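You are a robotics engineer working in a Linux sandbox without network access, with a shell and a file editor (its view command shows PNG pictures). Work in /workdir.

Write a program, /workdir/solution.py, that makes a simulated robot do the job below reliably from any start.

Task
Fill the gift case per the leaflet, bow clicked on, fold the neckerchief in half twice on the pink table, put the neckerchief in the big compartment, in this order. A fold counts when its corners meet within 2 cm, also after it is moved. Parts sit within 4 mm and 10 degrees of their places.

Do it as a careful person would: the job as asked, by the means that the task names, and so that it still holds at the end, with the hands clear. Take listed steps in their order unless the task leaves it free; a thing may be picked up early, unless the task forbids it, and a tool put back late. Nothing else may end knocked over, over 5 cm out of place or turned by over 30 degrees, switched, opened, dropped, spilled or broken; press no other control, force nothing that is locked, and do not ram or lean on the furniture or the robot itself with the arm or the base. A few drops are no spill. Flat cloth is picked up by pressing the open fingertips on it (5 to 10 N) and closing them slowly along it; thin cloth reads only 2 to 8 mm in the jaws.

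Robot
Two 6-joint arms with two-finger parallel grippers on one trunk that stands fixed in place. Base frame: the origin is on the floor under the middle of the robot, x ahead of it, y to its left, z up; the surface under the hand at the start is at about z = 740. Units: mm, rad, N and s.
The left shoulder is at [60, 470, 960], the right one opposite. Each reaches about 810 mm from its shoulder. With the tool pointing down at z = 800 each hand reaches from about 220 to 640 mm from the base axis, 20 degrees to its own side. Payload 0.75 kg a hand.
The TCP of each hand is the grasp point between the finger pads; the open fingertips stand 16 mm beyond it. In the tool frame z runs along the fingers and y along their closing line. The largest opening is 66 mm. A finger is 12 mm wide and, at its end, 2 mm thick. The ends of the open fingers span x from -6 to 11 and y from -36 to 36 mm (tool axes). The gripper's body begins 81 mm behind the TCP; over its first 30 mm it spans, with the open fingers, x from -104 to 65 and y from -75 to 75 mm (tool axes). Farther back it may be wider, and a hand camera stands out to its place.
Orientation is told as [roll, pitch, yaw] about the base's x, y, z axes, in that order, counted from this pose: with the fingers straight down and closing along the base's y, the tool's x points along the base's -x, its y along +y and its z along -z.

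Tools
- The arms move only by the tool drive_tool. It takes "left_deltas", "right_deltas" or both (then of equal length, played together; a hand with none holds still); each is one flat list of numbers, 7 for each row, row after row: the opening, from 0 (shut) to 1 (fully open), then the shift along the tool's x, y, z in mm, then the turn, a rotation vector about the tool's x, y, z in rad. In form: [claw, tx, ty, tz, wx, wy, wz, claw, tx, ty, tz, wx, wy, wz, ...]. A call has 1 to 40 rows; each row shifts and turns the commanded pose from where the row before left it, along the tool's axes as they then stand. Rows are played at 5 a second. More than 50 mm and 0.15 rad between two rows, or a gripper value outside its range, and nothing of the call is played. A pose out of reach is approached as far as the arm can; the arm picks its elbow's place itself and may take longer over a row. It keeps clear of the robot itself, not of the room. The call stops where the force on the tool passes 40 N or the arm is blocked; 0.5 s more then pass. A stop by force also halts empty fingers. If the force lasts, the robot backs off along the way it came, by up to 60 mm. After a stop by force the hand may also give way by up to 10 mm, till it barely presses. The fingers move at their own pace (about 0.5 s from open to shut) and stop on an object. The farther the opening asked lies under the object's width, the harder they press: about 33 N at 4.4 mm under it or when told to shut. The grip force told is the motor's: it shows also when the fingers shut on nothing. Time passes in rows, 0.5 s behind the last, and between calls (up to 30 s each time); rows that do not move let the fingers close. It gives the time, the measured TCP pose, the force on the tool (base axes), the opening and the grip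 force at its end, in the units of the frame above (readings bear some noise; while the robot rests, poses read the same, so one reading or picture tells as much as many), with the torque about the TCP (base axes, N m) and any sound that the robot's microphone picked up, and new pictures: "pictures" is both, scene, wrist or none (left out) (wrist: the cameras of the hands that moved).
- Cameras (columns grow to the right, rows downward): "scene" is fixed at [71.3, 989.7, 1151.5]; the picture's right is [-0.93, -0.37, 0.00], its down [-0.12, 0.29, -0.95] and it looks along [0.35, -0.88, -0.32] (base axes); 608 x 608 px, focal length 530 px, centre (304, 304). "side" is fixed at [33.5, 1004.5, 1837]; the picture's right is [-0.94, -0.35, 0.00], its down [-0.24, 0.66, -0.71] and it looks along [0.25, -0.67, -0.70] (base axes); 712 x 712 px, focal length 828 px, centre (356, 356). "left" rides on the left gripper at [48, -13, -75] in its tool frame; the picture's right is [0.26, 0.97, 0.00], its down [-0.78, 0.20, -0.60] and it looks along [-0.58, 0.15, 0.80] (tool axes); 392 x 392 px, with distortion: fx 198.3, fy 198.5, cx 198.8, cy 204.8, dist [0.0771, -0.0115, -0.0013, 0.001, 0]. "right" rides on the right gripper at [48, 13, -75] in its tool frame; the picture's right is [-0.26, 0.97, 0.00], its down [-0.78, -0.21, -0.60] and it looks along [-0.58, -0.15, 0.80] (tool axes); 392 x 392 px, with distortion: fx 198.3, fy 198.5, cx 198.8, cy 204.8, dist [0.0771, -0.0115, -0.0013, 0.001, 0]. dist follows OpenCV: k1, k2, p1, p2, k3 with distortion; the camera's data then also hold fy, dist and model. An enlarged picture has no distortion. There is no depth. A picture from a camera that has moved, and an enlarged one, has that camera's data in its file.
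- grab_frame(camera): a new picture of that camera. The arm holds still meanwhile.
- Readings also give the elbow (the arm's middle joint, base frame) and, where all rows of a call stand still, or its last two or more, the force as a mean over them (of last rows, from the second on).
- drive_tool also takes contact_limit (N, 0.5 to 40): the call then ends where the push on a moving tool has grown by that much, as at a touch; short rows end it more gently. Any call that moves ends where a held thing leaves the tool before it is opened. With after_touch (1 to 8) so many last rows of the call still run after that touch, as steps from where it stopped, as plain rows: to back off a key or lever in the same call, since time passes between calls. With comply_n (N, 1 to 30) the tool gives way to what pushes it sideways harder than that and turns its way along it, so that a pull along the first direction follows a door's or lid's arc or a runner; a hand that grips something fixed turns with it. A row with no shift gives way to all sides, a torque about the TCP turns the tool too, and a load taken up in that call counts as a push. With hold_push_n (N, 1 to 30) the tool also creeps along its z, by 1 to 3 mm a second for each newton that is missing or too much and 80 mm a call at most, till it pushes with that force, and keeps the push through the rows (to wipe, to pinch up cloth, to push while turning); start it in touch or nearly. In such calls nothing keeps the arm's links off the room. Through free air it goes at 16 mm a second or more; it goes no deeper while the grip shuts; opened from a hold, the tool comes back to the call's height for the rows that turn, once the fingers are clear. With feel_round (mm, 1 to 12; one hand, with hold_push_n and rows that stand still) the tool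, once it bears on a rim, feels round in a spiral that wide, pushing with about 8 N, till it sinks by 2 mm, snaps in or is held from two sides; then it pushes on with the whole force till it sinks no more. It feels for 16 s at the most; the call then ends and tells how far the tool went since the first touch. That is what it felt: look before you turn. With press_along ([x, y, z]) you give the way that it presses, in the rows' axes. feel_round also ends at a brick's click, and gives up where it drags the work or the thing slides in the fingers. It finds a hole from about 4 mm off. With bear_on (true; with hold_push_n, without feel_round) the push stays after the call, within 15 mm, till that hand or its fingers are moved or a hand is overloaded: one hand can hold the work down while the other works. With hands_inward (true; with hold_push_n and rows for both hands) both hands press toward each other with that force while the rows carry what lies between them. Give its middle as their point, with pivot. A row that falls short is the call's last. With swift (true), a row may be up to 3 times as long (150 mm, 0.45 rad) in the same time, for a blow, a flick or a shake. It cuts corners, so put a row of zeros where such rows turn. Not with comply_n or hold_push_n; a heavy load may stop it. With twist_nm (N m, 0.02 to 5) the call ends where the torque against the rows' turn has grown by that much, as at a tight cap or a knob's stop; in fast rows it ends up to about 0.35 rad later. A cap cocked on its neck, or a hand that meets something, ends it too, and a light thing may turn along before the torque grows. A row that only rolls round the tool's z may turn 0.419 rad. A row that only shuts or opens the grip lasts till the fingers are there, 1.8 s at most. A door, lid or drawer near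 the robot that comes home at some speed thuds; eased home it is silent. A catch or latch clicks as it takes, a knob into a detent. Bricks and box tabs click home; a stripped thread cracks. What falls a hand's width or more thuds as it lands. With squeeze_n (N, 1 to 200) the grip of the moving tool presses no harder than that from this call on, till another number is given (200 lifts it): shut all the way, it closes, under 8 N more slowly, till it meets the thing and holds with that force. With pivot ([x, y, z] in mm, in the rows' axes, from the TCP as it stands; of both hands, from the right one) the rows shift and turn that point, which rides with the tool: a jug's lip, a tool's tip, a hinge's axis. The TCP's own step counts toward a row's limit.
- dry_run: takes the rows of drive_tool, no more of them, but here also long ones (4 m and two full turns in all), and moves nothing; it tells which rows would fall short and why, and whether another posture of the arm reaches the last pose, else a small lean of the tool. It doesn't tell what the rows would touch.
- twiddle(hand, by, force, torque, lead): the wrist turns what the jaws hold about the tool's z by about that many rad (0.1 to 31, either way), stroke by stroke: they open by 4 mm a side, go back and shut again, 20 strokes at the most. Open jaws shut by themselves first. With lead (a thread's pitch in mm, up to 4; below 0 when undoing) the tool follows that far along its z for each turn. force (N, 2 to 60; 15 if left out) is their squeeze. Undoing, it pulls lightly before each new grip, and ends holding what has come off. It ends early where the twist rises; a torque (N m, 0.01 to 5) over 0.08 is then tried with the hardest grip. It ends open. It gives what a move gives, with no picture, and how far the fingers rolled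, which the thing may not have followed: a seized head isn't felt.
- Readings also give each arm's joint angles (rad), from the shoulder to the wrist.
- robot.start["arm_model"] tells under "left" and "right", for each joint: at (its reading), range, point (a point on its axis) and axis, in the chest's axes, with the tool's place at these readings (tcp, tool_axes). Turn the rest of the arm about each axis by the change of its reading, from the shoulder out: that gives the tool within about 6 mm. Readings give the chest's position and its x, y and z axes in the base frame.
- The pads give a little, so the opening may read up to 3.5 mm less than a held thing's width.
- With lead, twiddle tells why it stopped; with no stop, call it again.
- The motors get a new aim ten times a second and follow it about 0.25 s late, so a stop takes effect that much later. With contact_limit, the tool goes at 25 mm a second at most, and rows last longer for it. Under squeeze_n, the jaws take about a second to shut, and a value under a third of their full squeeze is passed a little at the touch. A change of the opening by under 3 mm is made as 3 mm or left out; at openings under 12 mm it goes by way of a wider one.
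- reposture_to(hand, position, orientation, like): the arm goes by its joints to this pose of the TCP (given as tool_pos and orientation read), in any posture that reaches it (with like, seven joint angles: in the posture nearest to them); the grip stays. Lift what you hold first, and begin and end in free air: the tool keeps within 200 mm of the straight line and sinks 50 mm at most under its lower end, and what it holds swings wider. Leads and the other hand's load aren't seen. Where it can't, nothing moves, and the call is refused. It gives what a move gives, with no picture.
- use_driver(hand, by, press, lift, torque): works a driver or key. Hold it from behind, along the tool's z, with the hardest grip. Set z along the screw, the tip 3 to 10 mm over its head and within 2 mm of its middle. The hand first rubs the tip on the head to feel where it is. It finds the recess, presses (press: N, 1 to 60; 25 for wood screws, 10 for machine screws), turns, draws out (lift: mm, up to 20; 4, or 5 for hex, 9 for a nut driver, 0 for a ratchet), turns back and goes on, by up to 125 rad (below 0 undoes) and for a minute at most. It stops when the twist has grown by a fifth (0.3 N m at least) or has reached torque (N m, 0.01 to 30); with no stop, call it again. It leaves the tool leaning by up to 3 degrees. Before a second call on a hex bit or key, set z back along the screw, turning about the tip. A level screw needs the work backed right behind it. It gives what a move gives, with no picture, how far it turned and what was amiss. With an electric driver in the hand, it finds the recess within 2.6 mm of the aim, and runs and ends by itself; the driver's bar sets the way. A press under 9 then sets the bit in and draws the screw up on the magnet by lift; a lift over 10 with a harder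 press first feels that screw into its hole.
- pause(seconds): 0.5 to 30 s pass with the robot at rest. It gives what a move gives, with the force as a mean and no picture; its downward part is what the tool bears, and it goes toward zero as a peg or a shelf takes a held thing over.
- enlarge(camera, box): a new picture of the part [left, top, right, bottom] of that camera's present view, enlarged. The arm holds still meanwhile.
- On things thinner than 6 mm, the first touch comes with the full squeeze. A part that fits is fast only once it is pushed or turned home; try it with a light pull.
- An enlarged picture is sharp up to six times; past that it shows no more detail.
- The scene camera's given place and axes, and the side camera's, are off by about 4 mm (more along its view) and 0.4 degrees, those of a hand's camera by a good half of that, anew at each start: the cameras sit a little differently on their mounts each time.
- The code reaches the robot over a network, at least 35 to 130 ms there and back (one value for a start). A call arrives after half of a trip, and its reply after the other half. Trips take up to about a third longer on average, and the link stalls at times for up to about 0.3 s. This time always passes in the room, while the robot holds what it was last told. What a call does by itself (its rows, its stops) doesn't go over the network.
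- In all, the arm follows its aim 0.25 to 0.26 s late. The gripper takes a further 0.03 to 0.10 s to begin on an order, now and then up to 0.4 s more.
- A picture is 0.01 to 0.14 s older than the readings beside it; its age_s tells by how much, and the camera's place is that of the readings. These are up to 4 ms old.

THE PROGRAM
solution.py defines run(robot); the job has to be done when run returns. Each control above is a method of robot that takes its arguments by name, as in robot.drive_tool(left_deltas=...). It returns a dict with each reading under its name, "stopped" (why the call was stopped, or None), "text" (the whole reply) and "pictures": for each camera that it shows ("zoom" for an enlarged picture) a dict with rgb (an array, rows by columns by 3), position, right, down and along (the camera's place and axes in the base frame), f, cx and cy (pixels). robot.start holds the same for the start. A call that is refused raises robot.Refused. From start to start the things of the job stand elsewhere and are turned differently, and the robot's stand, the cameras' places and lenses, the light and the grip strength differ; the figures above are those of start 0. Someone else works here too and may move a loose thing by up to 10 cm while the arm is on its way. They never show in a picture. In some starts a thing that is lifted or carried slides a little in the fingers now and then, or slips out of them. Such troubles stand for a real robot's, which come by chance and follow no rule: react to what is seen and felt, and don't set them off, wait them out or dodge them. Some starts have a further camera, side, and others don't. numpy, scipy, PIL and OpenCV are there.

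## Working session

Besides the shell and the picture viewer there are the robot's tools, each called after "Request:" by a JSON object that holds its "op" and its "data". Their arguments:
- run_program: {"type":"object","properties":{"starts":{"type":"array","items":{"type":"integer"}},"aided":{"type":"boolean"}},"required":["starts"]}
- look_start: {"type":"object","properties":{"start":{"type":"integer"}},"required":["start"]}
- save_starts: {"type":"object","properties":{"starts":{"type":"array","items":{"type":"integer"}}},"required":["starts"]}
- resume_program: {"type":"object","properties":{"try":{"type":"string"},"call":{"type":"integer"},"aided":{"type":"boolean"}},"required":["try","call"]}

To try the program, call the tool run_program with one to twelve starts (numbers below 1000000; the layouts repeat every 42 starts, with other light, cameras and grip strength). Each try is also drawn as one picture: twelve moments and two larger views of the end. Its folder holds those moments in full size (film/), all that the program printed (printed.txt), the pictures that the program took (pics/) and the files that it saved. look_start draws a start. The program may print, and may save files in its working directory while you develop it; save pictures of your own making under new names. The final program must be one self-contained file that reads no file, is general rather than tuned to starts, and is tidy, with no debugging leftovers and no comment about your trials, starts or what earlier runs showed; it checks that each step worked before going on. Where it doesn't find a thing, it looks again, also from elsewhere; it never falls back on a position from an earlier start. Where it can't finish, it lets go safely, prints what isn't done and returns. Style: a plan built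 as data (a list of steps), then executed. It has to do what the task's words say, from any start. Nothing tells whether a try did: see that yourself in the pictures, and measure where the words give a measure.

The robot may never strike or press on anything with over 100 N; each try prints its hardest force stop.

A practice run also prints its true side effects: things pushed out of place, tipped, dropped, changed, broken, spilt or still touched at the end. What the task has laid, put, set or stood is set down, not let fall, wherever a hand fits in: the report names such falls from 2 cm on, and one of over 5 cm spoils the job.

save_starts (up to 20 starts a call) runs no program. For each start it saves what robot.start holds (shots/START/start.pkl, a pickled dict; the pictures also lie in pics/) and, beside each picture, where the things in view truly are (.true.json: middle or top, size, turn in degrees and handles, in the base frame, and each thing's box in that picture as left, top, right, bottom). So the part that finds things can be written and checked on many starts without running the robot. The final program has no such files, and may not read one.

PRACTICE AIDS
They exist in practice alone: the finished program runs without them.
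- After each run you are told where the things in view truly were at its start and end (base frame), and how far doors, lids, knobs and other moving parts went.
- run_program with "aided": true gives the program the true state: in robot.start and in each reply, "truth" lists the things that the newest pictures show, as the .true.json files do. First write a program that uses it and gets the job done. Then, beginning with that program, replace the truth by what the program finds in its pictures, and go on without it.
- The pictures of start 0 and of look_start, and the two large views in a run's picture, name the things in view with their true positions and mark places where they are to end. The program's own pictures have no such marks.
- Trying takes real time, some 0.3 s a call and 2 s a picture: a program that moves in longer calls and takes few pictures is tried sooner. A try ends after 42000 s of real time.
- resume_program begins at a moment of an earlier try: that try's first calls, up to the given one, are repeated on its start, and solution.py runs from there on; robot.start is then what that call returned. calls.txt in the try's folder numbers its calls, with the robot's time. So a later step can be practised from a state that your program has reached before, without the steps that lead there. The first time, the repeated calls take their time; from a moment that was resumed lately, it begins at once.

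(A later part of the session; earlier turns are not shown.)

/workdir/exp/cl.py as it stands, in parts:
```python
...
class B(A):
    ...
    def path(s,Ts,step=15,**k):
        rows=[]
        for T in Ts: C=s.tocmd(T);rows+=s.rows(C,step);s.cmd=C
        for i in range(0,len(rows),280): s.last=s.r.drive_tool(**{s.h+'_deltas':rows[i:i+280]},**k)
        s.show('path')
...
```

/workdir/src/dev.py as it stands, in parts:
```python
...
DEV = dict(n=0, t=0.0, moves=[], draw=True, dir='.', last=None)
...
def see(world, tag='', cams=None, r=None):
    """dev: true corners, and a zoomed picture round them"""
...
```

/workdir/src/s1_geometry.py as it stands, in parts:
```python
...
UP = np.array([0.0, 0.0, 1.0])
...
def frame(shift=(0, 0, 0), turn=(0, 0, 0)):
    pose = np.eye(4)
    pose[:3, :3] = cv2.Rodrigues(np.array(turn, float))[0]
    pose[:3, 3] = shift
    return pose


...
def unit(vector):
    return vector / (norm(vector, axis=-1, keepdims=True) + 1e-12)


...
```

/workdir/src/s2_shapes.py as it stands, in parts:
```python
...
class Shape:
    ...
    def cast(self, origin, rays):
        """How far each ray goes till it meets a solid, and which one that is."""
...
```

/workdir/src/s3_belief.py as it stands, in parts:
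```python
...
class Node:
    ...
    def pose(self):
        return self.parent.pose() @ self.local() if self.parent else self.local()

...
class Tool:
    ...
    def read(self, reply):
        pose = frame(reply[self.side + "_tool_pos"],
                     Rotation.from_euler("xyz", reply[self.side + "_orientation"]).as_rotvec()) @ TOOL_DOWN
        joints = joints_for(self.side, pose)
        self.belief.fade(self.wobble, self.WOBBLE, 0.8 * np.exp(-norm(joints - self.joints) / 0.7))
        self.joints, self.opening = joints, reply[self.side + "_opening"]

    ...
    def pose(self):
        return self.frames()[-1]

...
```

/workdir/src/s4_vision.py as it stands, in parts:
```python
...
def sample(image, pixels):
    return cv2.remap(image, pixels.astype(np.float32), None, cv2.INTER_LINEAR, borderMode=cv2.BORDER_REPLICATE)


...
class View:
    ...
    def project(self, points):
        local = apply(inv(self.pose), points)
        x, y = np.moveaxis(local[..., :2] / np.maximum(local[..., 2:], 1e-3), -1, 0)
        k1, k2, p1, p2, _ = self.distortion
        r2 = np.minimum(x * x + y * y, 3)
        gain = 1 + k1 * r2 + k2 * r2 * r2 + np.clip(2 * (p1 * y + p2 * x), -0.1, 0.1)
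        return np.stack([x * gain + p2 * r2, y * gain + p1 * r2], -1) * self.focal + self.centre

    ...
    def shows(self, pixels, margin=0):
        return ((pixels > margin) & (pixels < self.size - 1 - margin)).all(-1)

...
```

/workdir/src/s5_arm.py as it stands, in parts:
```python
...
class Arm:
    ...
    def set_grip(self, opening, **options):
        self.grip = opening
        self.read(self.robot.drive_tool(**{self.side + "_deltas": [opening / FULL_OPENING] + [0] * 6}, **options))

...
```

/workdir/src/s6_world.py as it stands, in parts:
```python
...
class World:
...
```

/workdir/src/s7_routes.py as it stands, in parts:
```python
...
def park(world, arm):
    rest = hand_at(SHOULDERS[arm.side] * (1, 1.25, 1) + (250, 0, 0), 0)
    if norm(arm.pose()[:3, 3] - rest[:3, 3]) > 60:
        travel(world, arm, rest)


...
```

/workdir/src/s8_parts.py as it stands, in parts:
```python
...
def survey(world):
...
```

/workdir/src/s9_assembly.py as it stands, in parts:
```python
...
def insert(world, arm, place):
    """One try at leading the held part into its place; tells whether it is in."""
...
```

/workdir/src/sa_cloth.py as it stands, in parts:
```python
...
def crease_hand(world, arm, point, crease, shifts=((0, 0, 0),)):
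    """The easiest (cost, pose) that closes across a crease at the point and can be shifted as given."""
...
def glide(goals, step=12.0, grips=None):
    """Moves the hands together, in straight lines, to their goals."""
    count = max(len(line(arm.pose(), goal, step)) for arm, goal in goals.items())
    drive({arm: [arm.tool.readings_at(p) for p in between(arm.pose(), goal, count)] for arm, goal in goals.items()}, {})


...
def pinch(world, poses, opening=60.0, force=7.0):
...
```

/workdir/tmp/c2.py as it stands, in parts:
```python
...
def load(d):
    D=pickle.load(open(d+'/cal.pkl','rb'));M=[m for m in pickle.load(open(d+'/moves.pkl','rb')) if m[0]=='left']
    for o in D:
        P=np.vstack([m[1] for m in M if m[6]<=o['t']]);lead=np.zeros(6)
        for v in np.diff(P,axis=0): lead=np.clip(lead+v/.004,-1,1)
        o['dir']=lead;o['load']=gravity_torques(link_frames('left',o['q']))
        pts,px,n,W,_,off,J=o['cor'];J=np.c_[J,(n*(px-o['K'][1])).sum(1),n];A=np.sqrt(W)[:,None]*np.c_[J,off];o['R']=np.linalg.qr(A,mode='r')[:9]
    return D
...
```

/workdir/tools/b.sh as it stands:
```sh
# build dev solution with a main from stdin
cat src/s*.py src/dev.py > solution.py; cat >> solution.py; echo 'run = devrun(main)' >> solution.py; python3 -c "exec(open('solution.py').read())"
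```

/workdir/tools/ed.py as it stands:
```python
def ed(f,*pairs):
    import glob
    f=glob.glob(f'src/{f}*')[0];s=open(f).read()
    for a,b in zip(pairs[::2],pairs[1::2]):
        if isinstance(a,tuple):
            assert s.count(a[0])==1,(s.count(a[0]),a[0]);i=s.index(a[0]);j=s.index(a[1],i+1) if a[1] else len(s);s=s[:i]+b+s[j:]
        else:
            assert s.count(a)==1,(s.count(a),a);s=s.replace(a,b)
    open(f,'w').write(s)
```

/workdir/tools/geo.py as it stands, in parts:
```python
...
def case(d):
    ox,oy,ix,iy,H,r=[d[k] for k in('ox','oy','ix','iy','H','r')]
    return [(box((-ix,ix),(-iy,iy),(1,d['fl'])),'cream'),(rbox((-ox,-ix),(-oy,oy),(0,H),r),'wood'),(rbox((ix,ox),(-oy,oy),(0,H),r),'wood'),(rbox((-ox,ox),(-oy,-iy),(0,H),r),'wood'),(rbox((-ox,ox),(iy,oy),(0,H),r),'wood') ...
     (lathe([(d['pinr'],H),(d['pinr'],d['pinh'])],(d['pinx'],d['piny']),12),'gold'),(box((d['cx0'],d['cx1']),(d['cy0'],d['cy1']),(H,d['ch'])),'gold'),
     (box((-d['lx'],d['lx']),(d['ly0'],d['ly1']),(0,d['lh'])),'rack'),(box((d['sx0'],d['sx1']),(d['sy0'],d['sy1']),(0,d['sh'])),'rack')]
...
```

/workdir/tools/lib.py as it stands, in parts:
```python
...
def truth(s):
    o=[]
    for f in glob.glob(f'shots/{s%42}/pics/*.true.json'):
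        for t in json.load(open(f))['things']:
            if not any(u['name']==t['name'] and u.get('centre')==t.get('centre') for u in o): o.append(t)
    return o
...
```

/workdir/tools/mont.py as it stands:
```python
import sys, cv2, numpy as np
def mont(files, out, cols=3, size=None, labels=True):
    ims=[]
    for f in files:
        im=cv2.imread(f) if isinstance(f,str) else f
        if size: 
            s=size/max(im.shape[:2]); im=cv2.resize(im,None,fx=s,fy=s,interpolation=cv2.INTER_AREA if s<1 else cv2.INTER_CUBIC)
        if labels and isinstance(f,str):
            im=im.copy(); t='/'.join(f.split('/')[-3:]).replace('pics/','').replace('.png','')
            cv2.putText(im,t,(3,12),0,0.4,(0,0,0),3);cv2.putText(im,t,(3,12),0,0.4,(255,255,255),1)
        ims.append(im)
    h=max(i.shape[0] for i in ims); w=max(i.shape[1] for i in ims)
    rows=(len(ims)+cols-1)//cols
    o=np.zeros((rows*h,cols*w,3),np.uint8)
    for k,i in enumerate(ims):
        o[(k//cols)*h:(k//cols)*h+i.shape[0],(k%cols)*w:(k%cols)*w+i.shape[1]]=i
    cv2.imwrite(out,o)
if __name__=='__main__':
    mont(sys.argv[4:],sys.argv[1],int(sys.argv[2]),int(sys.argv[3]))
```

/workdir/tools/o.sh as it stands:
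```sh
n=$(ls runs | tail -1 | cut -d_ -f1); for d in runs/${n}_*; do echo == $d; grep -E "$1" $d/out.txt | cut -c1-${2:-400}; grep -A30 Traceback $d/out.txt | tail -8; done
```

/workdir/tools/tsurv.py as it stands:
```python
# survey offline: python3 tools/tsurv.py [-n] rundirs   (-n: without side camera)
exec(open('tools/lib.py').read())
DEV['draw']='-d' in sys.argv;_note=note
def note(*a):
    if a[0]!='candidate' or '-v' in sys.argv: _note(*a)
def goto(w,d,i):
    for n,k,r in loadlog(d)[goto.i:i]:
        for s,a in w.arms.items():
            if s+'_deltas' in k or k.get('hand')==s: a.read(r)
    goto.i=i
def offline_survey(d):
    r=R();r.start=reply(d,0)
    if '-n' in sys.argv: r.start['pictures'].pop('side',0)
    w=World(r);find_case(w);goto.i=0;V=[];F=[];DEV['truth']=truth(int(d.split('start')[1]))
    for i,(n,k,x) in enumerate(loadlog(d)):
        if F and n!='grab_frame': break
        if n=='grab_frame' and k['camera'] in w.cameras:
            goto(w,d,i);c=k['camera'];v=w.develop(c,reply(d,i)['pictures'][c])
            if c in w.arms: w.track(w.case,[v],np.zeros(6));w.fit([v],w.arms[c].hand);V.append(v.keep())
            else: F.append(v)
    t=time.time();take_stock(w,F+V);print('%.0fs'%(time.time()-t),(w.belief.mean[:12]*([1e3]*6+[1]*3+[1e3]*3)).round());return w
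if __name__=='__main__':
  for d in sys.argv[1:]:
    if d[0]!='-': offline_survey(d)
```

View /workdir/tmp/m.png

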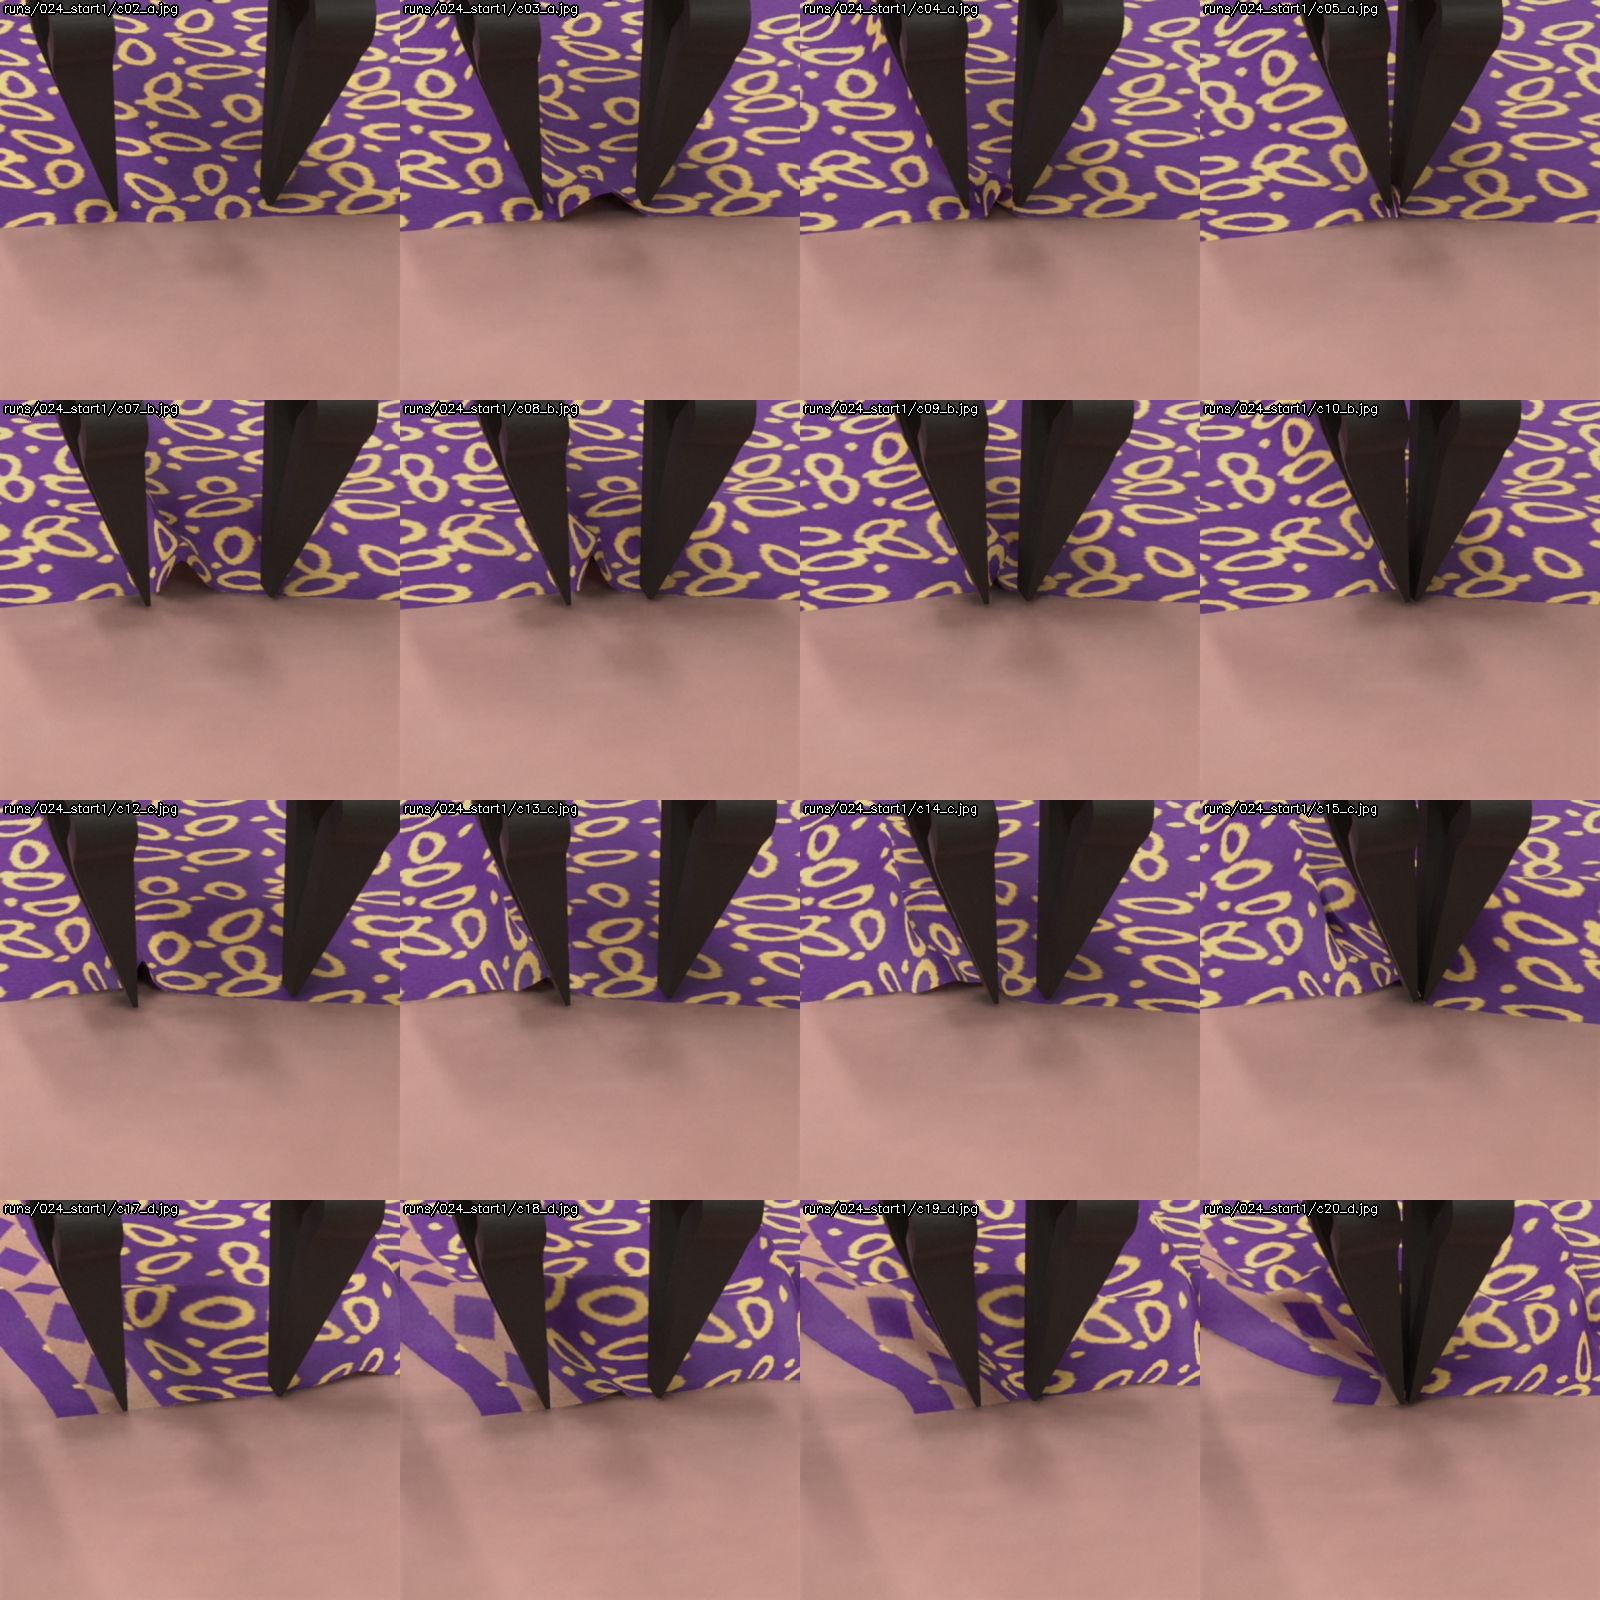

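```bash
cd /workdir; python3 - <<'E'
import sys;sys.path.insert(0,'tools')
from ed import ed
ed('s2','(0, 0.5)), "purple"','(0, 1.1)), "purple"')
ed('sa','def pinch(world, poses, opening=60.0, force=7.0)','def pinch(world, poses, opening=66.0, force=4.0)','np.linspace(1, 0, 13), 0, 0]','np.repeat(np.linspace(1, 0, 20), 2)]')
E
python3 tools/tsurv.py -v -d runs/023_start1 runs/022_start21 runs/022_start7 runs/023_start13 | grep -E 'neck|^[0-9]+s' | cut -c1-200
cat > tmp/main1.py <<'E'
def lift_lay(world, P, d, tag):
    sh = lambda s: glide({a: frame(s) @ p for a, p in P.items()})
    sh(80 * UP); see(world, tag + 'half')
    sh(160 * UP); see(world, tag + 'hang')
    sh(135 * UP); sh(150 * d + 12 * UP); see(world, tag + 'laid')
    for a in P: a.set_grip(30)
    sh(165 * d + 60 * UP); sh(165 * d + 160 * UP)
    return see(world, tag + 'free')

def main(robot):
    world = World(robot); DEV['draw'] = False
    survey(world)
    L, R = world.arms['left'], world.arms['right']
    c = see(world); m = c.mean(0); ey = unit(c[0] - c[1]); ex = unit(c[2] - c[1])
    two = world.case.pose()[1, 3] > 200
    sf = [(0, 0, 0), 160 * UP, -150 * ex, -165 * ex + 160 * UP]
    if two:
        P = {a: crease_hand(world, a, m + s * 150 * ey, ey, sf)[1] for a, s in ((L, 1), (R, -1))}
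    else:
        park(world, L)
        P = {R: crease_hand(world, R, m, ey, sf)[1]}
    pinch(world, P); see(world, 'pinch')
    c = lift_lay(world, P, -ex, '1')
    park(world, L)
    m = c.mean(0) - 85 * ex
    P = {R: crease_hand(world, R, m, ex, [(0, 0, 0), 160 * UP])[1]}
    pinch(world, P); see(world, 'pinch2')
    lift_lay(world, P, -ey, '2')
E
sh tools/b.sh < tmp/main1.py
```

```text
0 candidate neckerchief [ 414.5 -258.2  740. ] 0.12 0.64
0 candidate neckerchief [ 411.7 -257.8  740. ] 0.09 0.63
0 candidate neckerchief [ 413.2 -261.3  740. ] 0.08 0.62
0 candidate neckerchief [ 415.9 -244.8  740. ] 0.08 0.53Traceback (most recent call last):
  File "/workdir/tools/tsurv.py", line 24, in <module>
    if d[0]!='-': offline_survey(d)
                  ~~~~~~~~~~~~~~^^^
  File "/workdir/tools/tsurv.py", line 21, in offline_survey
    t=time.time();take_stock(w,F+V);print('%.0fs'%(time.time()-t),(w.belief.mean[:12]*([1e3]*6+[1]*3+[1e3]*3)).round());return w
                  ~~~~~~~~~~^^^^^^^
  File "src/s8_parts.py", line 144, in take_stock
    compare(world)  # DEV
    ~~~~~~~^^^^^^^
  File "src/dev.py", line 86, in compare
    out.append('%s %s %.0f' % (p.name[:5], (T[:3, 3] - t['centre']).round(1), 0 if n < 20 else (np.degrees(heading(T[:, 0])) - t['yaw'] + 45) % 90 - 45))
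                                                                                                                               ~^^^^^^^
KeyError: 'yaw'
```

Request:
{"op": "run_program", "data": {"starts": [1,13], "aided": true}}

```text
start 1: the program ran to its end; ended at 51 s after 30 calls; force stops 0; side effects: none; picture: runs/025_start1/film.png
truly, at the start (base frame, mm): long divider middle [415.0, 202.0, 765.0], turned 0.0 degrees; short divider middle [285.0, 333.0, 765.0], turned -90.0 degrees; short divider middle [285.0, 297.0, 765.0], turned -90.0 degrees; short divider middle [285.0, 261.0, 765.0], turned -90.0 degrees; greeting card middle [285.0, 369.0, 767.0], turned 0.0 degrees; soap box middle [642.0, 387.0, 779.0], turned -51.0 degrees; rose water bottle middle [327.0, 462.0, 785.0], turned -22.0 degrees; amber oil bottle middle [364.0, 338.0, 785.0], turned 147.0 degrees; incense box middle [543.0, 365.0, 779.0], turned -153.0 degrees; red bow middle [650.0, 154.0, 752.0], turned 178.0 degrees; neckerchief middle [415.0, -256.0, 740.0], its own corners [[257.0, -75.0, 740.0], [234.0, -414.0, 740.0], [573.0, -437.0, 740.0], [596.0, -98.0, 740.0]], 100% lying open; pink table top [580.0, -70.0, 740.0], turned -90.0 degrees; big compartment top [447.0, 45.0, 746.0], turned -90.0 degrees; gift case middle [415.0, 45.0, 765.0], turned -90.0 degrees
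truly, at the end (base frame, mm): long divider middle [415.0, 202.0, 765.0], turned 0.0 degrees; short divider middle [285.0, 333.0, 765.0], turned -90.0 degrees; short divider middle [285.0, 297.0, 765.0], turned -90.0 degrees; short divider middle [285.0, 261.0, 765.0], turned -90.0 degrees; greeting card middle [285.0, 369.0, 767.0], turned 0.0 degrees; soap box middle [642.0, 387.0, 779.0], turned -51.0 degrees; rose water bottle middle [327.0, 462.0, 785.0], turned -22.0 degrees; amber oil bottle middle [364.0, 338.0, 785.0], turned 147.0 degrees; incense box middle [543.0, 365.0, 779.0], turned -153.0 degrees; red bow middle [650.0, 154.0, 752.0], turned 178.0 degrees; neckerchief middle [415.0, -256.0, 740.0], its own corners [[257.0, -75.0, 740.0], [234.0, -414.0, 740.0], [573.0, -437.0, 740.0], [596.0, -98.0, 740.0]], 100% lying open; pink table top [580.0, -70.0, 740.0], turned -90.0 degrees; big compartment top [447.0, 45.0, 746.0], turned -90.0 degrees; gift case middle [415.0, 45.0, 765.0], turned -90.0 degrees

start 13: the program ran to its end; ended at 49 s after 30 calls; force stops 0; side effects: none; picture: runs/025_start13/film.png
truly, at the start (base frame, mm): long divider middle [415.0, 402.0, 765.0], turned 0.0 degrees; short divider middle [285.0, 533.0, 765.0], turned -90.0 degrees; short divider middle [285.0, 497.0, 765.0], turned -90.0 degrees; short divider middle [285.0, 461.0, 765.0], turned -90.0 degrees; greeting card middle [285.0, 569.0, 767.0], turned 0.0 degrees; soap box middle [598.0, 546.0, 779.0], turned -62.0 degrees; rose water bottle middle [697.0, 503.0, 785.0], turned 34.0 degrees; amber oil bottle middle [260.0, 632.0, 785.0], turned 33.0 degrees; incense box middle [504.0, 476.0, 779.0], turned -95.0 degrees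; red bow middle [374.0, 537.0, 752.0], turned -26.0 degrees; neckerchief middle [421.0, -114.0, 740.0], its own corners [[224.0, 24.0, 740.0], [283.0, -311.0, 740.0], [618.0, -252.0, 740.0], [559.0, 83.0, 740.0]], 100% lying open; pink table top [580.0, 130.0, 740.0], turned -90.0 degrees; big compartment top [447.0, 245.0, 746.0], turned -90.0 degrees; gift case middle [415.0, 245.0, 765.0], turned -90.0 degrees
truly, at the end (base frame, mm): long divider middle [415.0, 402.0, 765.0], turned 0.0 degrees; short divider middle [285.0, 533.0, 765.0], turned -90.0 degrees; short divider middle [285.0, 497.0, 765.0], turned -90.0 degrees; short divider middle [285.0, 461.0, 765.0], turned -90.0 degrees; greeting card middle [285.0, 569.0, 767.0], turned 0.0 degrees; soap box middle [598.0, 546.0, 779.0], turned -62.0 degrees; rose water bottle middle [697.0, 503.0, 785.0], turned 34.0 degrees; amber oil bottle middle [260.0, 632.0, 785.0], turned 33.0 degrees; incense box middle [504.0, 476.0, 779.0], turned -95.0 degrees; red bow middle [374.0, 537.0, 752.0], turned -26.0 degrees; neckerchief middle [421.0, -114.0, 740.0], its own corners [[224.0, 24.0, 740.0], [283.0, -311.0, 740.0], [618.0, -252.0, 740.0], [559.0, 83.0, 740.0]], 100% lying open; big compartment top [447.0, 245.0, 746.0], turned -90.0 degrees; gift case middle [415.0, 245.0, 765.0], turned -90.0 degrees; card clip middle [370.0, -910.0, 765.0], turned -90.0 degrees; price card middle [275.0, -950.0, 778.0], turned -90.0 degrees; sign foot middle [490.0, -930.0, 757.0], turned -90.0 degrees
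```

```bash
cd /workdir; sh tools/o.sh 'SEE|touch|pinched|TROUBLE|STOP|real' 130; python3 tools/mont.py tmp/m.png 5 380 runs/025_start1/c{02,04,06,09,11}* runs/025_start13/c{02,04,06,09,11}*
```

```text
== runs/025_start1
real 52.52846598625183 cpu 19.336232985
    compare(world)  # DEV
    ~~~~~~~^^^^^^^
  File "solution.py", line 1667, in compare
    out.append('%s %s %.0f' % (p.name[:5], (T[:3, 3] - t['centre']).round(1), 0 if n < 20 else (np.degrees(heading(T[:, 0])) - t['yaw'] + 45) % 90 - 45))
                                                                                                                               ~^^^^^^^
KeyError: 'yaw'

real 52.52846598625183 cpu 19.336232985
== runs/025_start13
real 51.44771981239319 cpu 18.899593718
    compare(world)  # DEV
    ~~~~~~~^^^^^^^
  File "solution.py", line 1667, in compare
    out.append('%s %s %.0f' % (p.name[:5], (T[:3, 3] - t['centre']).round(1), 0 if n < 20 else (np.degrees(heading(T[:, 0])) - t['yaw'] + 45) % 90 - 45))
                                                                                                                               ~^^^^^^^
KeyError: 'yaw'

real 51.44771981239319 cpu 18.899593718[ WARN:0@0.010] global loadsave.cpp:275 findDecoder imread_('runs/025_start1/c02*'): can't open/read file: check file path/integrity
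Traceback (most recent call last):
  File "/workdir/tools/mont.py", line 19, in <module>
    mont(sys.argv[4:],sys.argv[1],int(sys.argv[2]),int(sys.argv[3]))
    ~~~~^^^^^^^^^^^^^^^^^^^^^^^^^^^^^^^^^^^^^^^^^^^^^^^^^^^^^^^^^^^^
  File "/workdir/tools/mont.py", line 7, in mont
    s=size/max(im.shape[:2]); im=cv2.resize(im,None,fx=s,fy=s,interpolation=cv2.INTER_AREA if s<1 else cv2.INTER_CUBIC)
               ^^^^^^^^
AttributeError: 'NoneType' object has no attribute 'shape'
```

View /workdir/tmp/m.png

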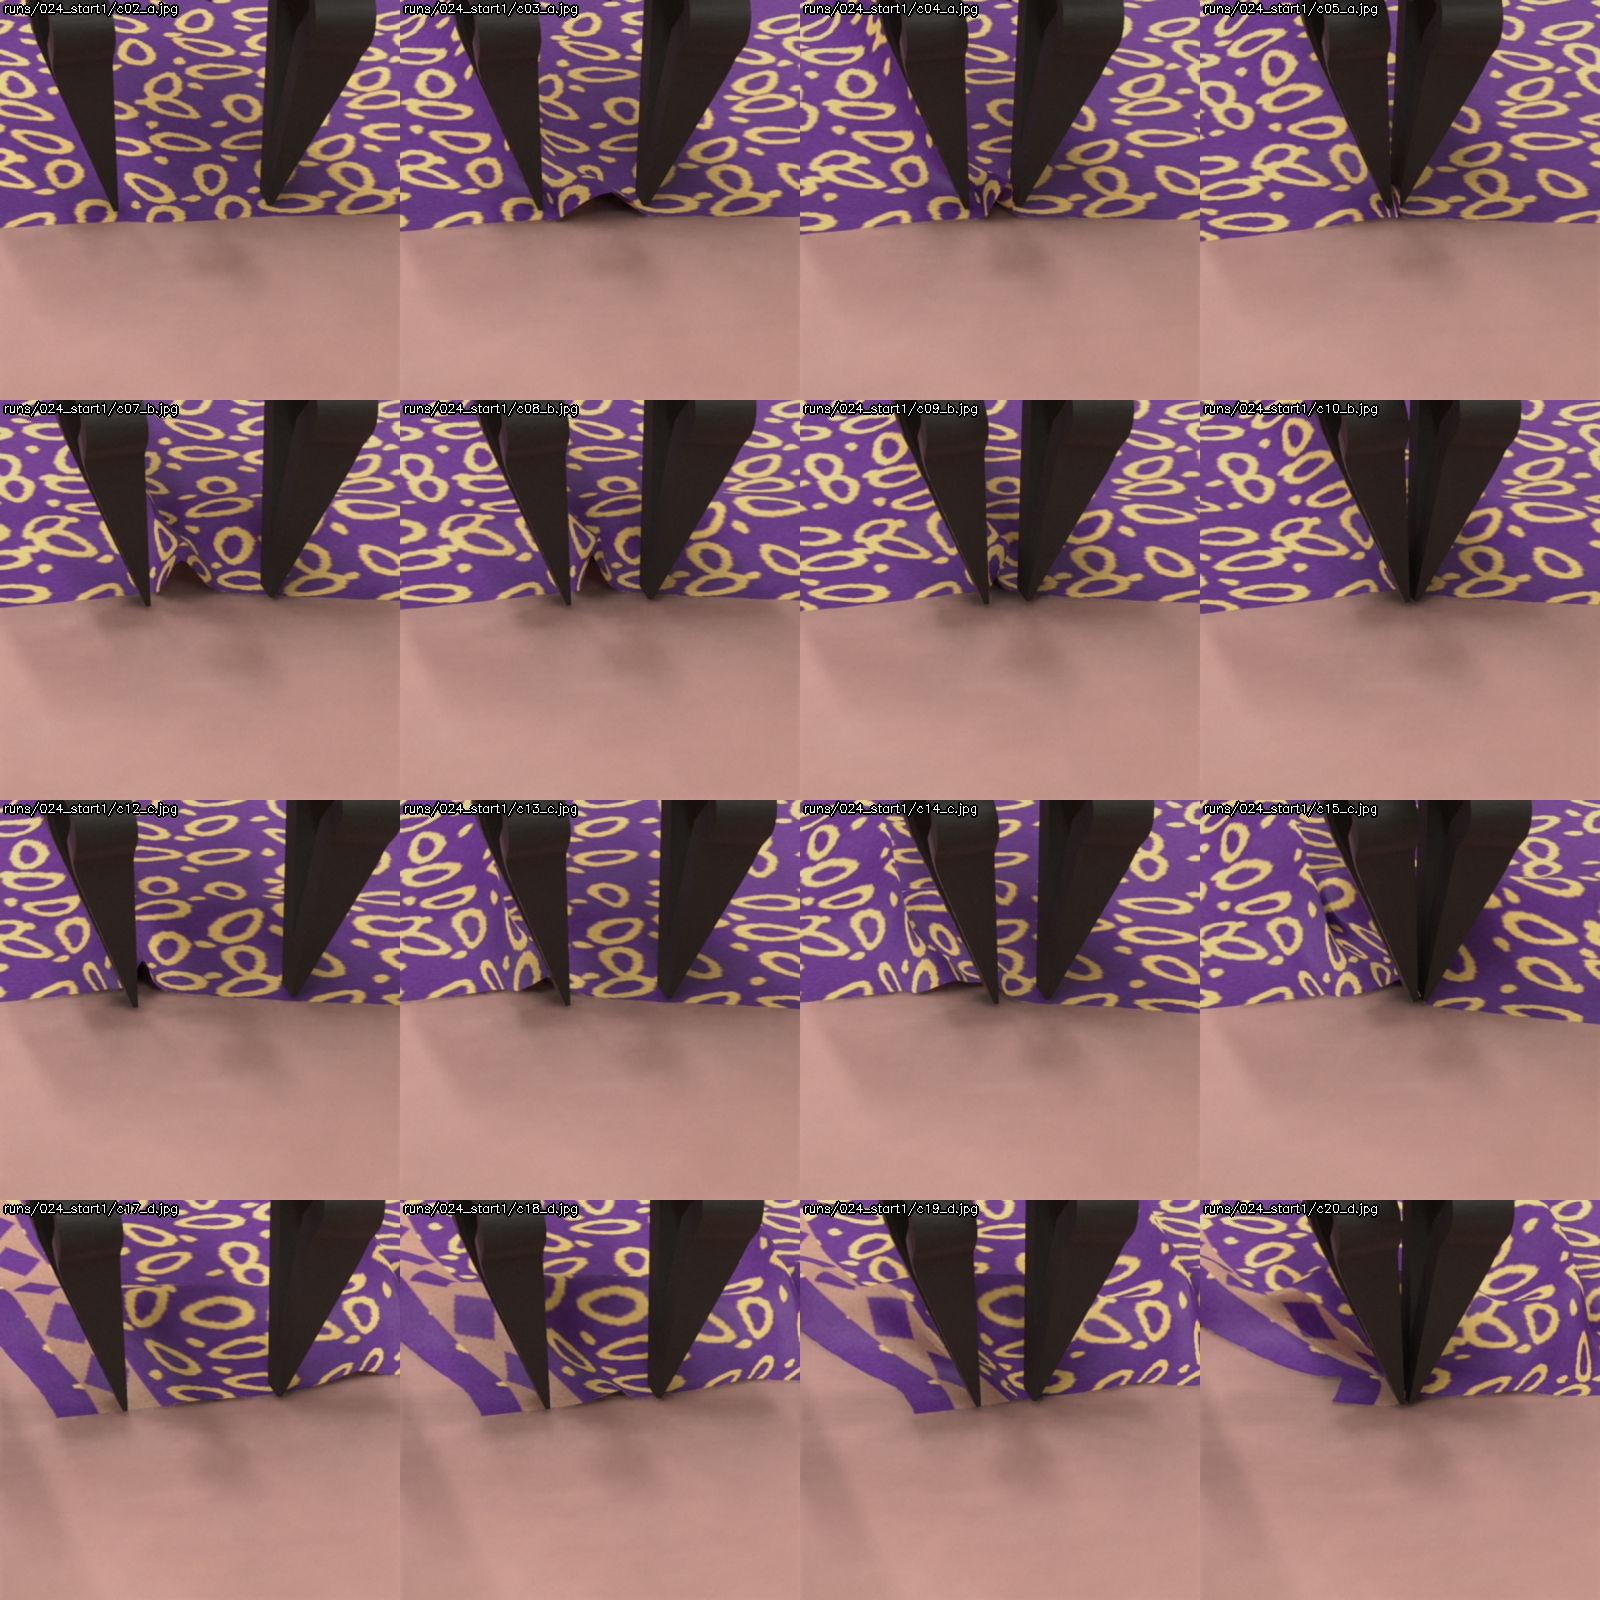

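```bash
cd /workdir; sed -i "s/- t\['yaw'\] + 45) % 90 - 45/- t.get('yaw', 0) + 45) % 90 - 45/" src/dev.py; sed -i 's/^    ims=\[\]$/    ims=[];import os;os.path.exists(out) and os.remove(out)/' tools/mont.py; cat > tmp/pc.py <<'E'
exec(open('tools/lib.py').read())
from scipy.cluster.vq import kmeans2
A=[]
for s in range(0,32,2):
    r=R();r.start=pickle.load(open(f'shots/{s}/start.pkl','rb'));w=World(r);c=np.array([t for t in truth(s) if t['name']=='neckerchief'][0]['own_corners'])
    u=np.random.rand(1500,2)*.96+.02;P=c[1]+u[:,:1]*(c[0]-c[1])+u[:,1:]*(c[2]-c[1])
    for n in ('scene','side','right'):
        v=w.first_views[n];px=v.project(P);ok=v.shows(px)&(cast(v,v.arms,px)[1]<0)
        if ok.sum()>200:
            T=sample(v.tints,px[ok][None])[0];A.append(T);top=T[T[:,1]>np.percentile(T[:,1],50)]
            if s<10: print(s,n,np.median(top,0),np.percentile(T[:,1],[5,25,50,75,95]))
A=np.vstack(A);C,l=kmeans2(A*[1,1,.4],5,seed=1,minit='++')
for k in range(5): print((l==k).mean().round(2),A[l==k].mean(0),A[l==k].std(0))
E
python3 tmp/pc.py
```

```text
0 scene [ 0.23  0.09 -0.02] [-0.08 -0.02  0.03  0.09  0.21]
0 side [ 0.33  0.41 -0.15] [-0.05  0.11  0.23  0.41  0.58]
0 right [ 0.36  0.42 -0.25] [-0.1  -0.02  0.15  0.42  0.58]
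2 scene [ 0.26  0.14 -0.08] [-0.23 -0.04  0.04  0.14  0.35]
2 side [ 0.28  0.25 -0.12] [-0.11 -0.03  0.08  0.25  0.52]
2 right [ 0.32  0.33 -0.27] [-0.09 -0.04  0.09  0.32  0.57]
4 scene [ 0.28  0.19 -0.15] [-0.05  0.03  0.1   0.19  0.34]
4 side [ 0.32  0.35 -0.18] [-0.    0.09  0.18  0.35  0.56]
4 right [ 0.34  0.4  -0.27] [-0.13 -0.05  0.14  0.4   0.6 ]
6 scene [ 0.31  0.32 -0.18] [-0.06  0.05  0.15  0.32  0.54]
6 side [ 0.34  0.42 -0.23] [-0.14 -0.02  0.14  0.41  0.61]
6 right [ 0.34  0.35 -0.27] [-0.09 -0.01  0.12  0.35  0.55]
8 scene [ 0.29  0.22 -0.18] [-0.03  0.05  0.12  0.22  0.4 ]
8 side [ 0.27  0.23 -0.12] [-0.09 -0.03  0.05  0.23  0.52]
8 right [ 0.36  0.44 -0.31] [-0.12 -0.    0.17  0.44  0.61]
0.29 [0.18 0.04 0.07] [0.04 0.04 0.08]
0.17 [ 0.32  0.35 -0.22] [0.03 0.06 0.09]
0.17 [ 0.17 -0.09 -0.03] [0.06 0.05 0.4 ]
0.15 [ 0.41  0.56 -0.29] [0.05 0.07 0.06]
0.22 [ 0.25  0.17 -0.1 ] [0.03 0.05 0.15]
```

```bash
cd /workdir; sed -i 's/"purple": .*/"purple": ((0.31, 0.32, -0.2), (0.09, 0.2, 0.25)),/' src/s2_shapes.py; python3 tools/tsurv.py -v runs/023_start1 runs/022_start21 runs/022_start7 runs/023_start13 | grep -E 'candidate neck|^[0-9]+s' | cut -c1-200; sh tools/b.sh < tmp/main1.py
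```

```text
0 candidate neckerchief [ 414.6 -258.1  740. ] 0.23 0.74
0 candidate neckerchief [ 411.7 -257.8  740. ] 0.18 0.75
0 candidate neckerchief [ 415.  -255.2  740. ] 0.17 0.75
0 candidate neckerchief [ 414.1 -261.1  740. ] 0.17 0.73
18s [ 27.   0.  -8. -88.   8.  24.   2.   5.   2.  -3.   6.   0.]
0 candidate neckerchief [ 377.7 -243.1  740. ] 0.24 0.79
0 candidate neckerchief [ 374.8 -243.1  740. ] 0.19 0.78
0 candidate neckerchief [ 381.  -243.1  740. ] 0.17 0.78
0 candidate neckerchief [ 377.8 -245.9  740. ] 0.17 0.79
14s [  9.   4.  -2. -30. -16.  26.   1.   4.   3.   0.   1.   0.]
0 candidate neckerchief [ 430.3 -300.9  740. ] 0.23 0.79
0 candidate neckerchief [ 427.3 -300.6  740. ] 0.18 0.79
0 candidate neckerchief [ 430.3 -298.1  740. ] 0.17 0.80
0 candidate neckerchief [ 429.8 -303.8  740. ] 0.17 0.77
15s [-12.  -9.  -4.  41. -43.  50.  -7.  -3.   2.   5.  13.   0.]
0 candidate neckerchief [ 420.6 -119.6  740. ] 0.22 0.79
0 candidate neckerchief [ 415.7 -120.7  740. ] 0.17 0.78
0 candidate neckerchief [ 421.3 -122.6  740. ] 0.16 0.79
0 candidate neckerchief [ 420.5 -116.6  740. ] 0.16 0.79
16s [-22.   5.  -8.  66.  23.  55.   6.  -6.   1.   5.   2.   0.]
```

Request:
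{"op": "run_program", "data": {"starts": [1,13], "aided": true}}

```text
start 1: the program ran to its end; ended at 138 s after 66 calls; force stops 0; side effects: none; picture: runs/026_start1/film.png
truly, at the start (base frame, mm): long divider middle [415.0, 202.0, 765.0], turned 0.0 degrees; short divider middle [285.0, 333.0, 765.0], turned -90.0 degrees; short divider middle [285.0, 297.0, 765.0], turned -90.0 degrees; short divider middle [285.0, 261.0, 765.0], turned -90.0 degrees; greeting card middle [285.0, 369.0, 767.0], turned 0.0 degrees; soap box middle [642.0, 387.0, 779.0], turned -51.0 degrees; rose water bottle middle [327.0, 462.0, 785.0], turned -22.0 degrees; amber oil bottle middle [364.0, 338.0, 785.0], turned 147.0 degrees; incense box middle [543.0, 365.0, 779.0], turned -153.0 degrees; red bow middle [650.0, 154.0, 752.0], turned 178.0 degrees; neckerchief middle [415.0, -256.0, 740.0], its own corners [[257.0, -75.0, 740.0], [234.0, -414.0, 740.0], [573.0, -437.0, 740.0], [596.0, -98.0, 740.0]], 100% lying open; pink table top [580.0, -70.0, 740.0], turned -90.0 degrees; big compartment top [447.0, 45.0, 746.0], turned -90.0 degrees; gift case middle [415.0, 45.0, 765.0], turned -90.0 degrees
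truly, at the end (base frame, mm): long divider middle [415.0, 202.0, 765.0], turned 0.0 degrees; short divider middle [285.0, 333.0, 765.0], turned -90.0 degrees; short divider middle [285.0, 297.0, 765.0], turned -90.0 degrees; short divider middle [285.0, 261.0, 765.0], turned -90.0 degrees; greeting card middle [285.0, 369.0, 767.0], turned 0.0 degrees; soap box middle [642.0, 387.0, 779.0], turned -51.0 degrees; rose water bottle middle [327.0, 462.0, 785.0], turned -22.0 degrees; amber oil bottle middle [364.0, 338.0, 785.0], turned 147.0 degrees; incense box middle [543.0, 365.0, 779.0], turned -153.0 degrees; red bow middle [650.0, 154.0, 752.0], turned 178.0 degrees; neckerchief middle [334.0, -363.0, 751.0], its own corners [[350.0, -295.0, 758.0], [274.0, -325.0, 740.0], [454.0, -368.0, 750.0], [432.0, -380.0, 759.0]], 17% lying open; pink table top [580.0, -70.0, 740.0], turned -90.0 degrees; big compartment top [447.0, 45.0, 746.0], turned -90.0 degrees

start 13: the program ran to its end; ended at 101 s after 42 calls; force stops 0; side effects: wg scarf is still touched; picture: runs/026_start13/film.png
truly, at the start (base frame, mm): long divider middle [415.0, 402.0, 765.0], turned 0.0 degrees; short divider middle [285.0, 533.0, 765.0], turned -90.0 degrees; short divider middle [285.0, 497.0, 765.0], turned -90.0 degrees; short divider middle [285.0, 461.0, 765.0], turned -90.0 degrees; greeting card middle [285.0, 569.0, 767.0], turned 0.0 degrees; soap box middle [598.0, 546.0, 779.0], turned -62.0 degrees; rose water bottle middle [697.0, 503.0, 785.0], turned 34.0 degrees; amber oil bottle middle [260.0, 632.0, 785.0], turned 33.0 degrees; incense box middle [504.0, 476.0, 779.0], turned -95.0 degrees; red bow middle [374.0, 537.0, 752.0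], turned -26.0 degrees; neckerchief middle [421.0, -114.0, 740.0], its own corners [[224.0, 24.0, 740.0], [283.0, -311.0, 740.0], [618.0, -252.0, 740.0], [559.0, 83.0, 740.0]], 100% lying open; pink table top [580.0, 130.0, 740.0], turned -90.0 degrees; big compartment top [447.0, 245.0, 746.0], turned -90.0 degrees; gift case middle [415.0, 245.0, 765.0], turned -90.0 degrees
truly, at the end (base frame, mm): long divider middle [415.0, 402.0, 765.0], turned 0.0 degrees; short divider middle [285.0, 533.0, 765.0], turned -90.0 degrees; short divider middle [285.0, 497.0, 765.0], turned -90.0 degrees; short divider middle [285.0, 461.0, 765.0], turned -90.0 degrees; greeting card middle [285.0, 569.0, 767.0], turned 0.0 degrees; soap box middle [598.0, 546.0, 779.0], turned -62.0 degrees; rose water bottle middle [697.0, 503.0, 785.0], turned 34.0 degrees; amber oil bottle middle [260.0, 632.0, 785.0], turned 33.0 degrees; incense box middle [504.0, 476.0, 779.0], turned -95.0 degrees; red bow middle [374.0, 537.0, 752.0], turned -26.0 degrees; neckerchief middle [421.0, -118.0, 743.0], its own corners [[255.0, 23.0, 740.0], [324.0, -310.0, 740.0], [580.0, -263.0, 740.0], [519.0, 71.0, 740.0]], 81% lying open; big compartment top [447.0, 245.0, 746.0], turned -90.0 degrees; gift case middle [415.0, 245.0, 765.0], turned -90.0 degrees; gift case leaflet middle [780.0, 177.0, 873.0], turned -103.0 degrees
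```

```bash
cd /workdir; sh tools/o.sh 'SEE|touch|pinched|TROUBLE|STOP|real' 130; python3 tools/mont.py tmp/m.png 5 380 runs/026_start1/c{02,04,06,09,11}* runs/026_start13/c{02,04,06,09,11}*
```

```text
== runs/026_start1
51 SEE  [[257, -75, 0], [234, -414, 0], [573, -437, 0], [596, -98, 0]] 1.00 0.00 [66.0, 66.0] {}
80 touch right [ 0.6 -0.1  1.3] [-5.7 -0.4  2.7] [-2.2 -0.9 11.6]
80 pinched right 1.80 [ 1.1 -0.7  1.5] [-0.9 -1.1  7.9]
80 SEE pinch [[282, -105, 0], [241, -374, 0], [567, -401, 0], [584, -118, 0]] 0.81 30.00 [66.0, 1.8] {}
92 SEE 1half [[325, -104, 0], [264, -362, 0], [553, -371, 0], [569, -150, 0]] 0.61 80.00 [66.0, 1.8] {}
94 SEE 1hang [[374, -162, 0], [316, -308, 0], [496, -267, 0], [485, -201, 0]] 0.21 161.00 [66.0, 1.8] {}
100 SEE 1laid [[376, -130, 1], [256, -288, 0], [460, -283, 3], [451, -253, 1]] 0.29 38.00 [66.0, 1.8] {}
105 SEE 1free [[380, -127, 2], [262, -286, 0], [468, -287, 2], [462, -248, 2]] 0.29 38.00 [66.0, 29.6] {}
114 touch right [0.8 0.8 1.5] [-3.2 -1.9 -1.1] [-1.3 -1.   8.1]
114 pinched right 2.30 [0.9 0.2 1.4] [-0.6 -0.8  8.5]
114 SEE pinch2 [[370, -151, 2], [267, -256, 0], [462, -281, 4], [436, -259, 2]] 0.21 48.00 [66.0, 2.3] {}
125 SEE 2half [[367, -190, 18], [271, -241, 33], [453, -240, 27], [425, -255, 49]] 0.15 117.00 [66.0, 2.3] {}
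127 SEE 2hang [[367, -191, 98], [276, -240, 106], [421, -228, 71], [425, -257, 129]] 0.12 197.00 [66.0, 2.3] {}
132 SEE 2laid [[349, -294, 16], [275, -326, 0], [454, -362, 9], [431, -379, 21]] 0.16 56.00 [66.0, 2.3] {}
138 SEE 2free [[350, -295, 18], [274, -325, 0], [454, -368, 10], [432, -380, 19]] 0.17 44.00 [66.0, 30.4] {}
real 270.3159999847412 cpu 23.019926876
== runs/026_start13
49 SEE  [[224, 24, 0], [283, -311, 0], [618, -252, 0], [559, 83, 0]] 1.00 0.00 [65.9, 65.9] {}
83 touch left [ 1.1 -0.4  1.2] [  0.3 -13.    8.1] [ 3.5 -4.9 10.6]
86 touch right [4.1 3.4 3. ] [ 6.8 -8.6  1.7] [ 0.2  0.  15.2]
86 pinched left 1.70 [-1.8 -1.2  1.1] [-2.7  1.8  8.5]
86 pinched right 1.50 [2.9 4.3 3.2] [-0.5  0.2 11.1]
86 SEE pinch [[258, 30, 0], [320, -304, 0], [584, -253, 0], [510, 79, 0]] 0.81 5.00 [1.7, 1.5] {}
101 STOP stopped in row 4 (left hand): the held thing left the tool; the commanded pose is now the measured one ["left joints allo
101 STOP stopped in row 4 (left hand): the held thing left the tool; the commanded pose is now the measured one ["left joints allo
real 122.94375491142273 cpu 21.407931825
  File "solution.py", line 1521, in glide
    drive({arm: [arm.tool.readings_at(p) for p in between(arm.pose(), goal, count)] for arm, goal in goals.items()}, {})
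    ~~~~~^^^^^^^^^^^^^^^^^^^^^^^^^^^^^^^^^^^^^^^^^^^^^^^^^^^^^^^^^^^^^^^^^^^^^^^^^^^^^^^^^^^^^^^^^^^^^^^^^^^^^^^^^^^^^^^
  File "solution.py", line 826, in drive
    raise Trouble("the arm was stopped")
<run_path>.Trouble: the arm was stopped

real 122.94375491142273 cpu 21.407931825[ WARN:0@0.052] global loadsave.cpp:275 findDecoder imread_('runs/026_start13/c04*'): can't open/read file: check file path/integrity
Traceback (most recent call last):
  File "/workdir/tools/mont.py", line 19, in <module>
    mont(sys.argv[4:],sys.argv[1],int(sys.argv[2]),int(sys.argv[3]))
    ~~~~^^^^^^^^^^^^^^^^^^^^^^^^^^^^^^^^^^^^^^^^^^^^^^^^^^^^^^^^^^^^
  File "/workdir/tools/mont.py", line 7, in mont
    s=size/max(im.shape[:2]); im=cv2.resize(im,None,fx=s,fy=s,interpolation=cv2.INTER_AREA if s<1 else cv2.INTER_CUBIC)
               ^^^^^^^^
AttributeError: 'NoneType' object has no attribute 'shape'
```

View /workdir/tmp/m.png

```text
The path /workdir/tmp/m.png does not exist. Please provide a valid path.
```

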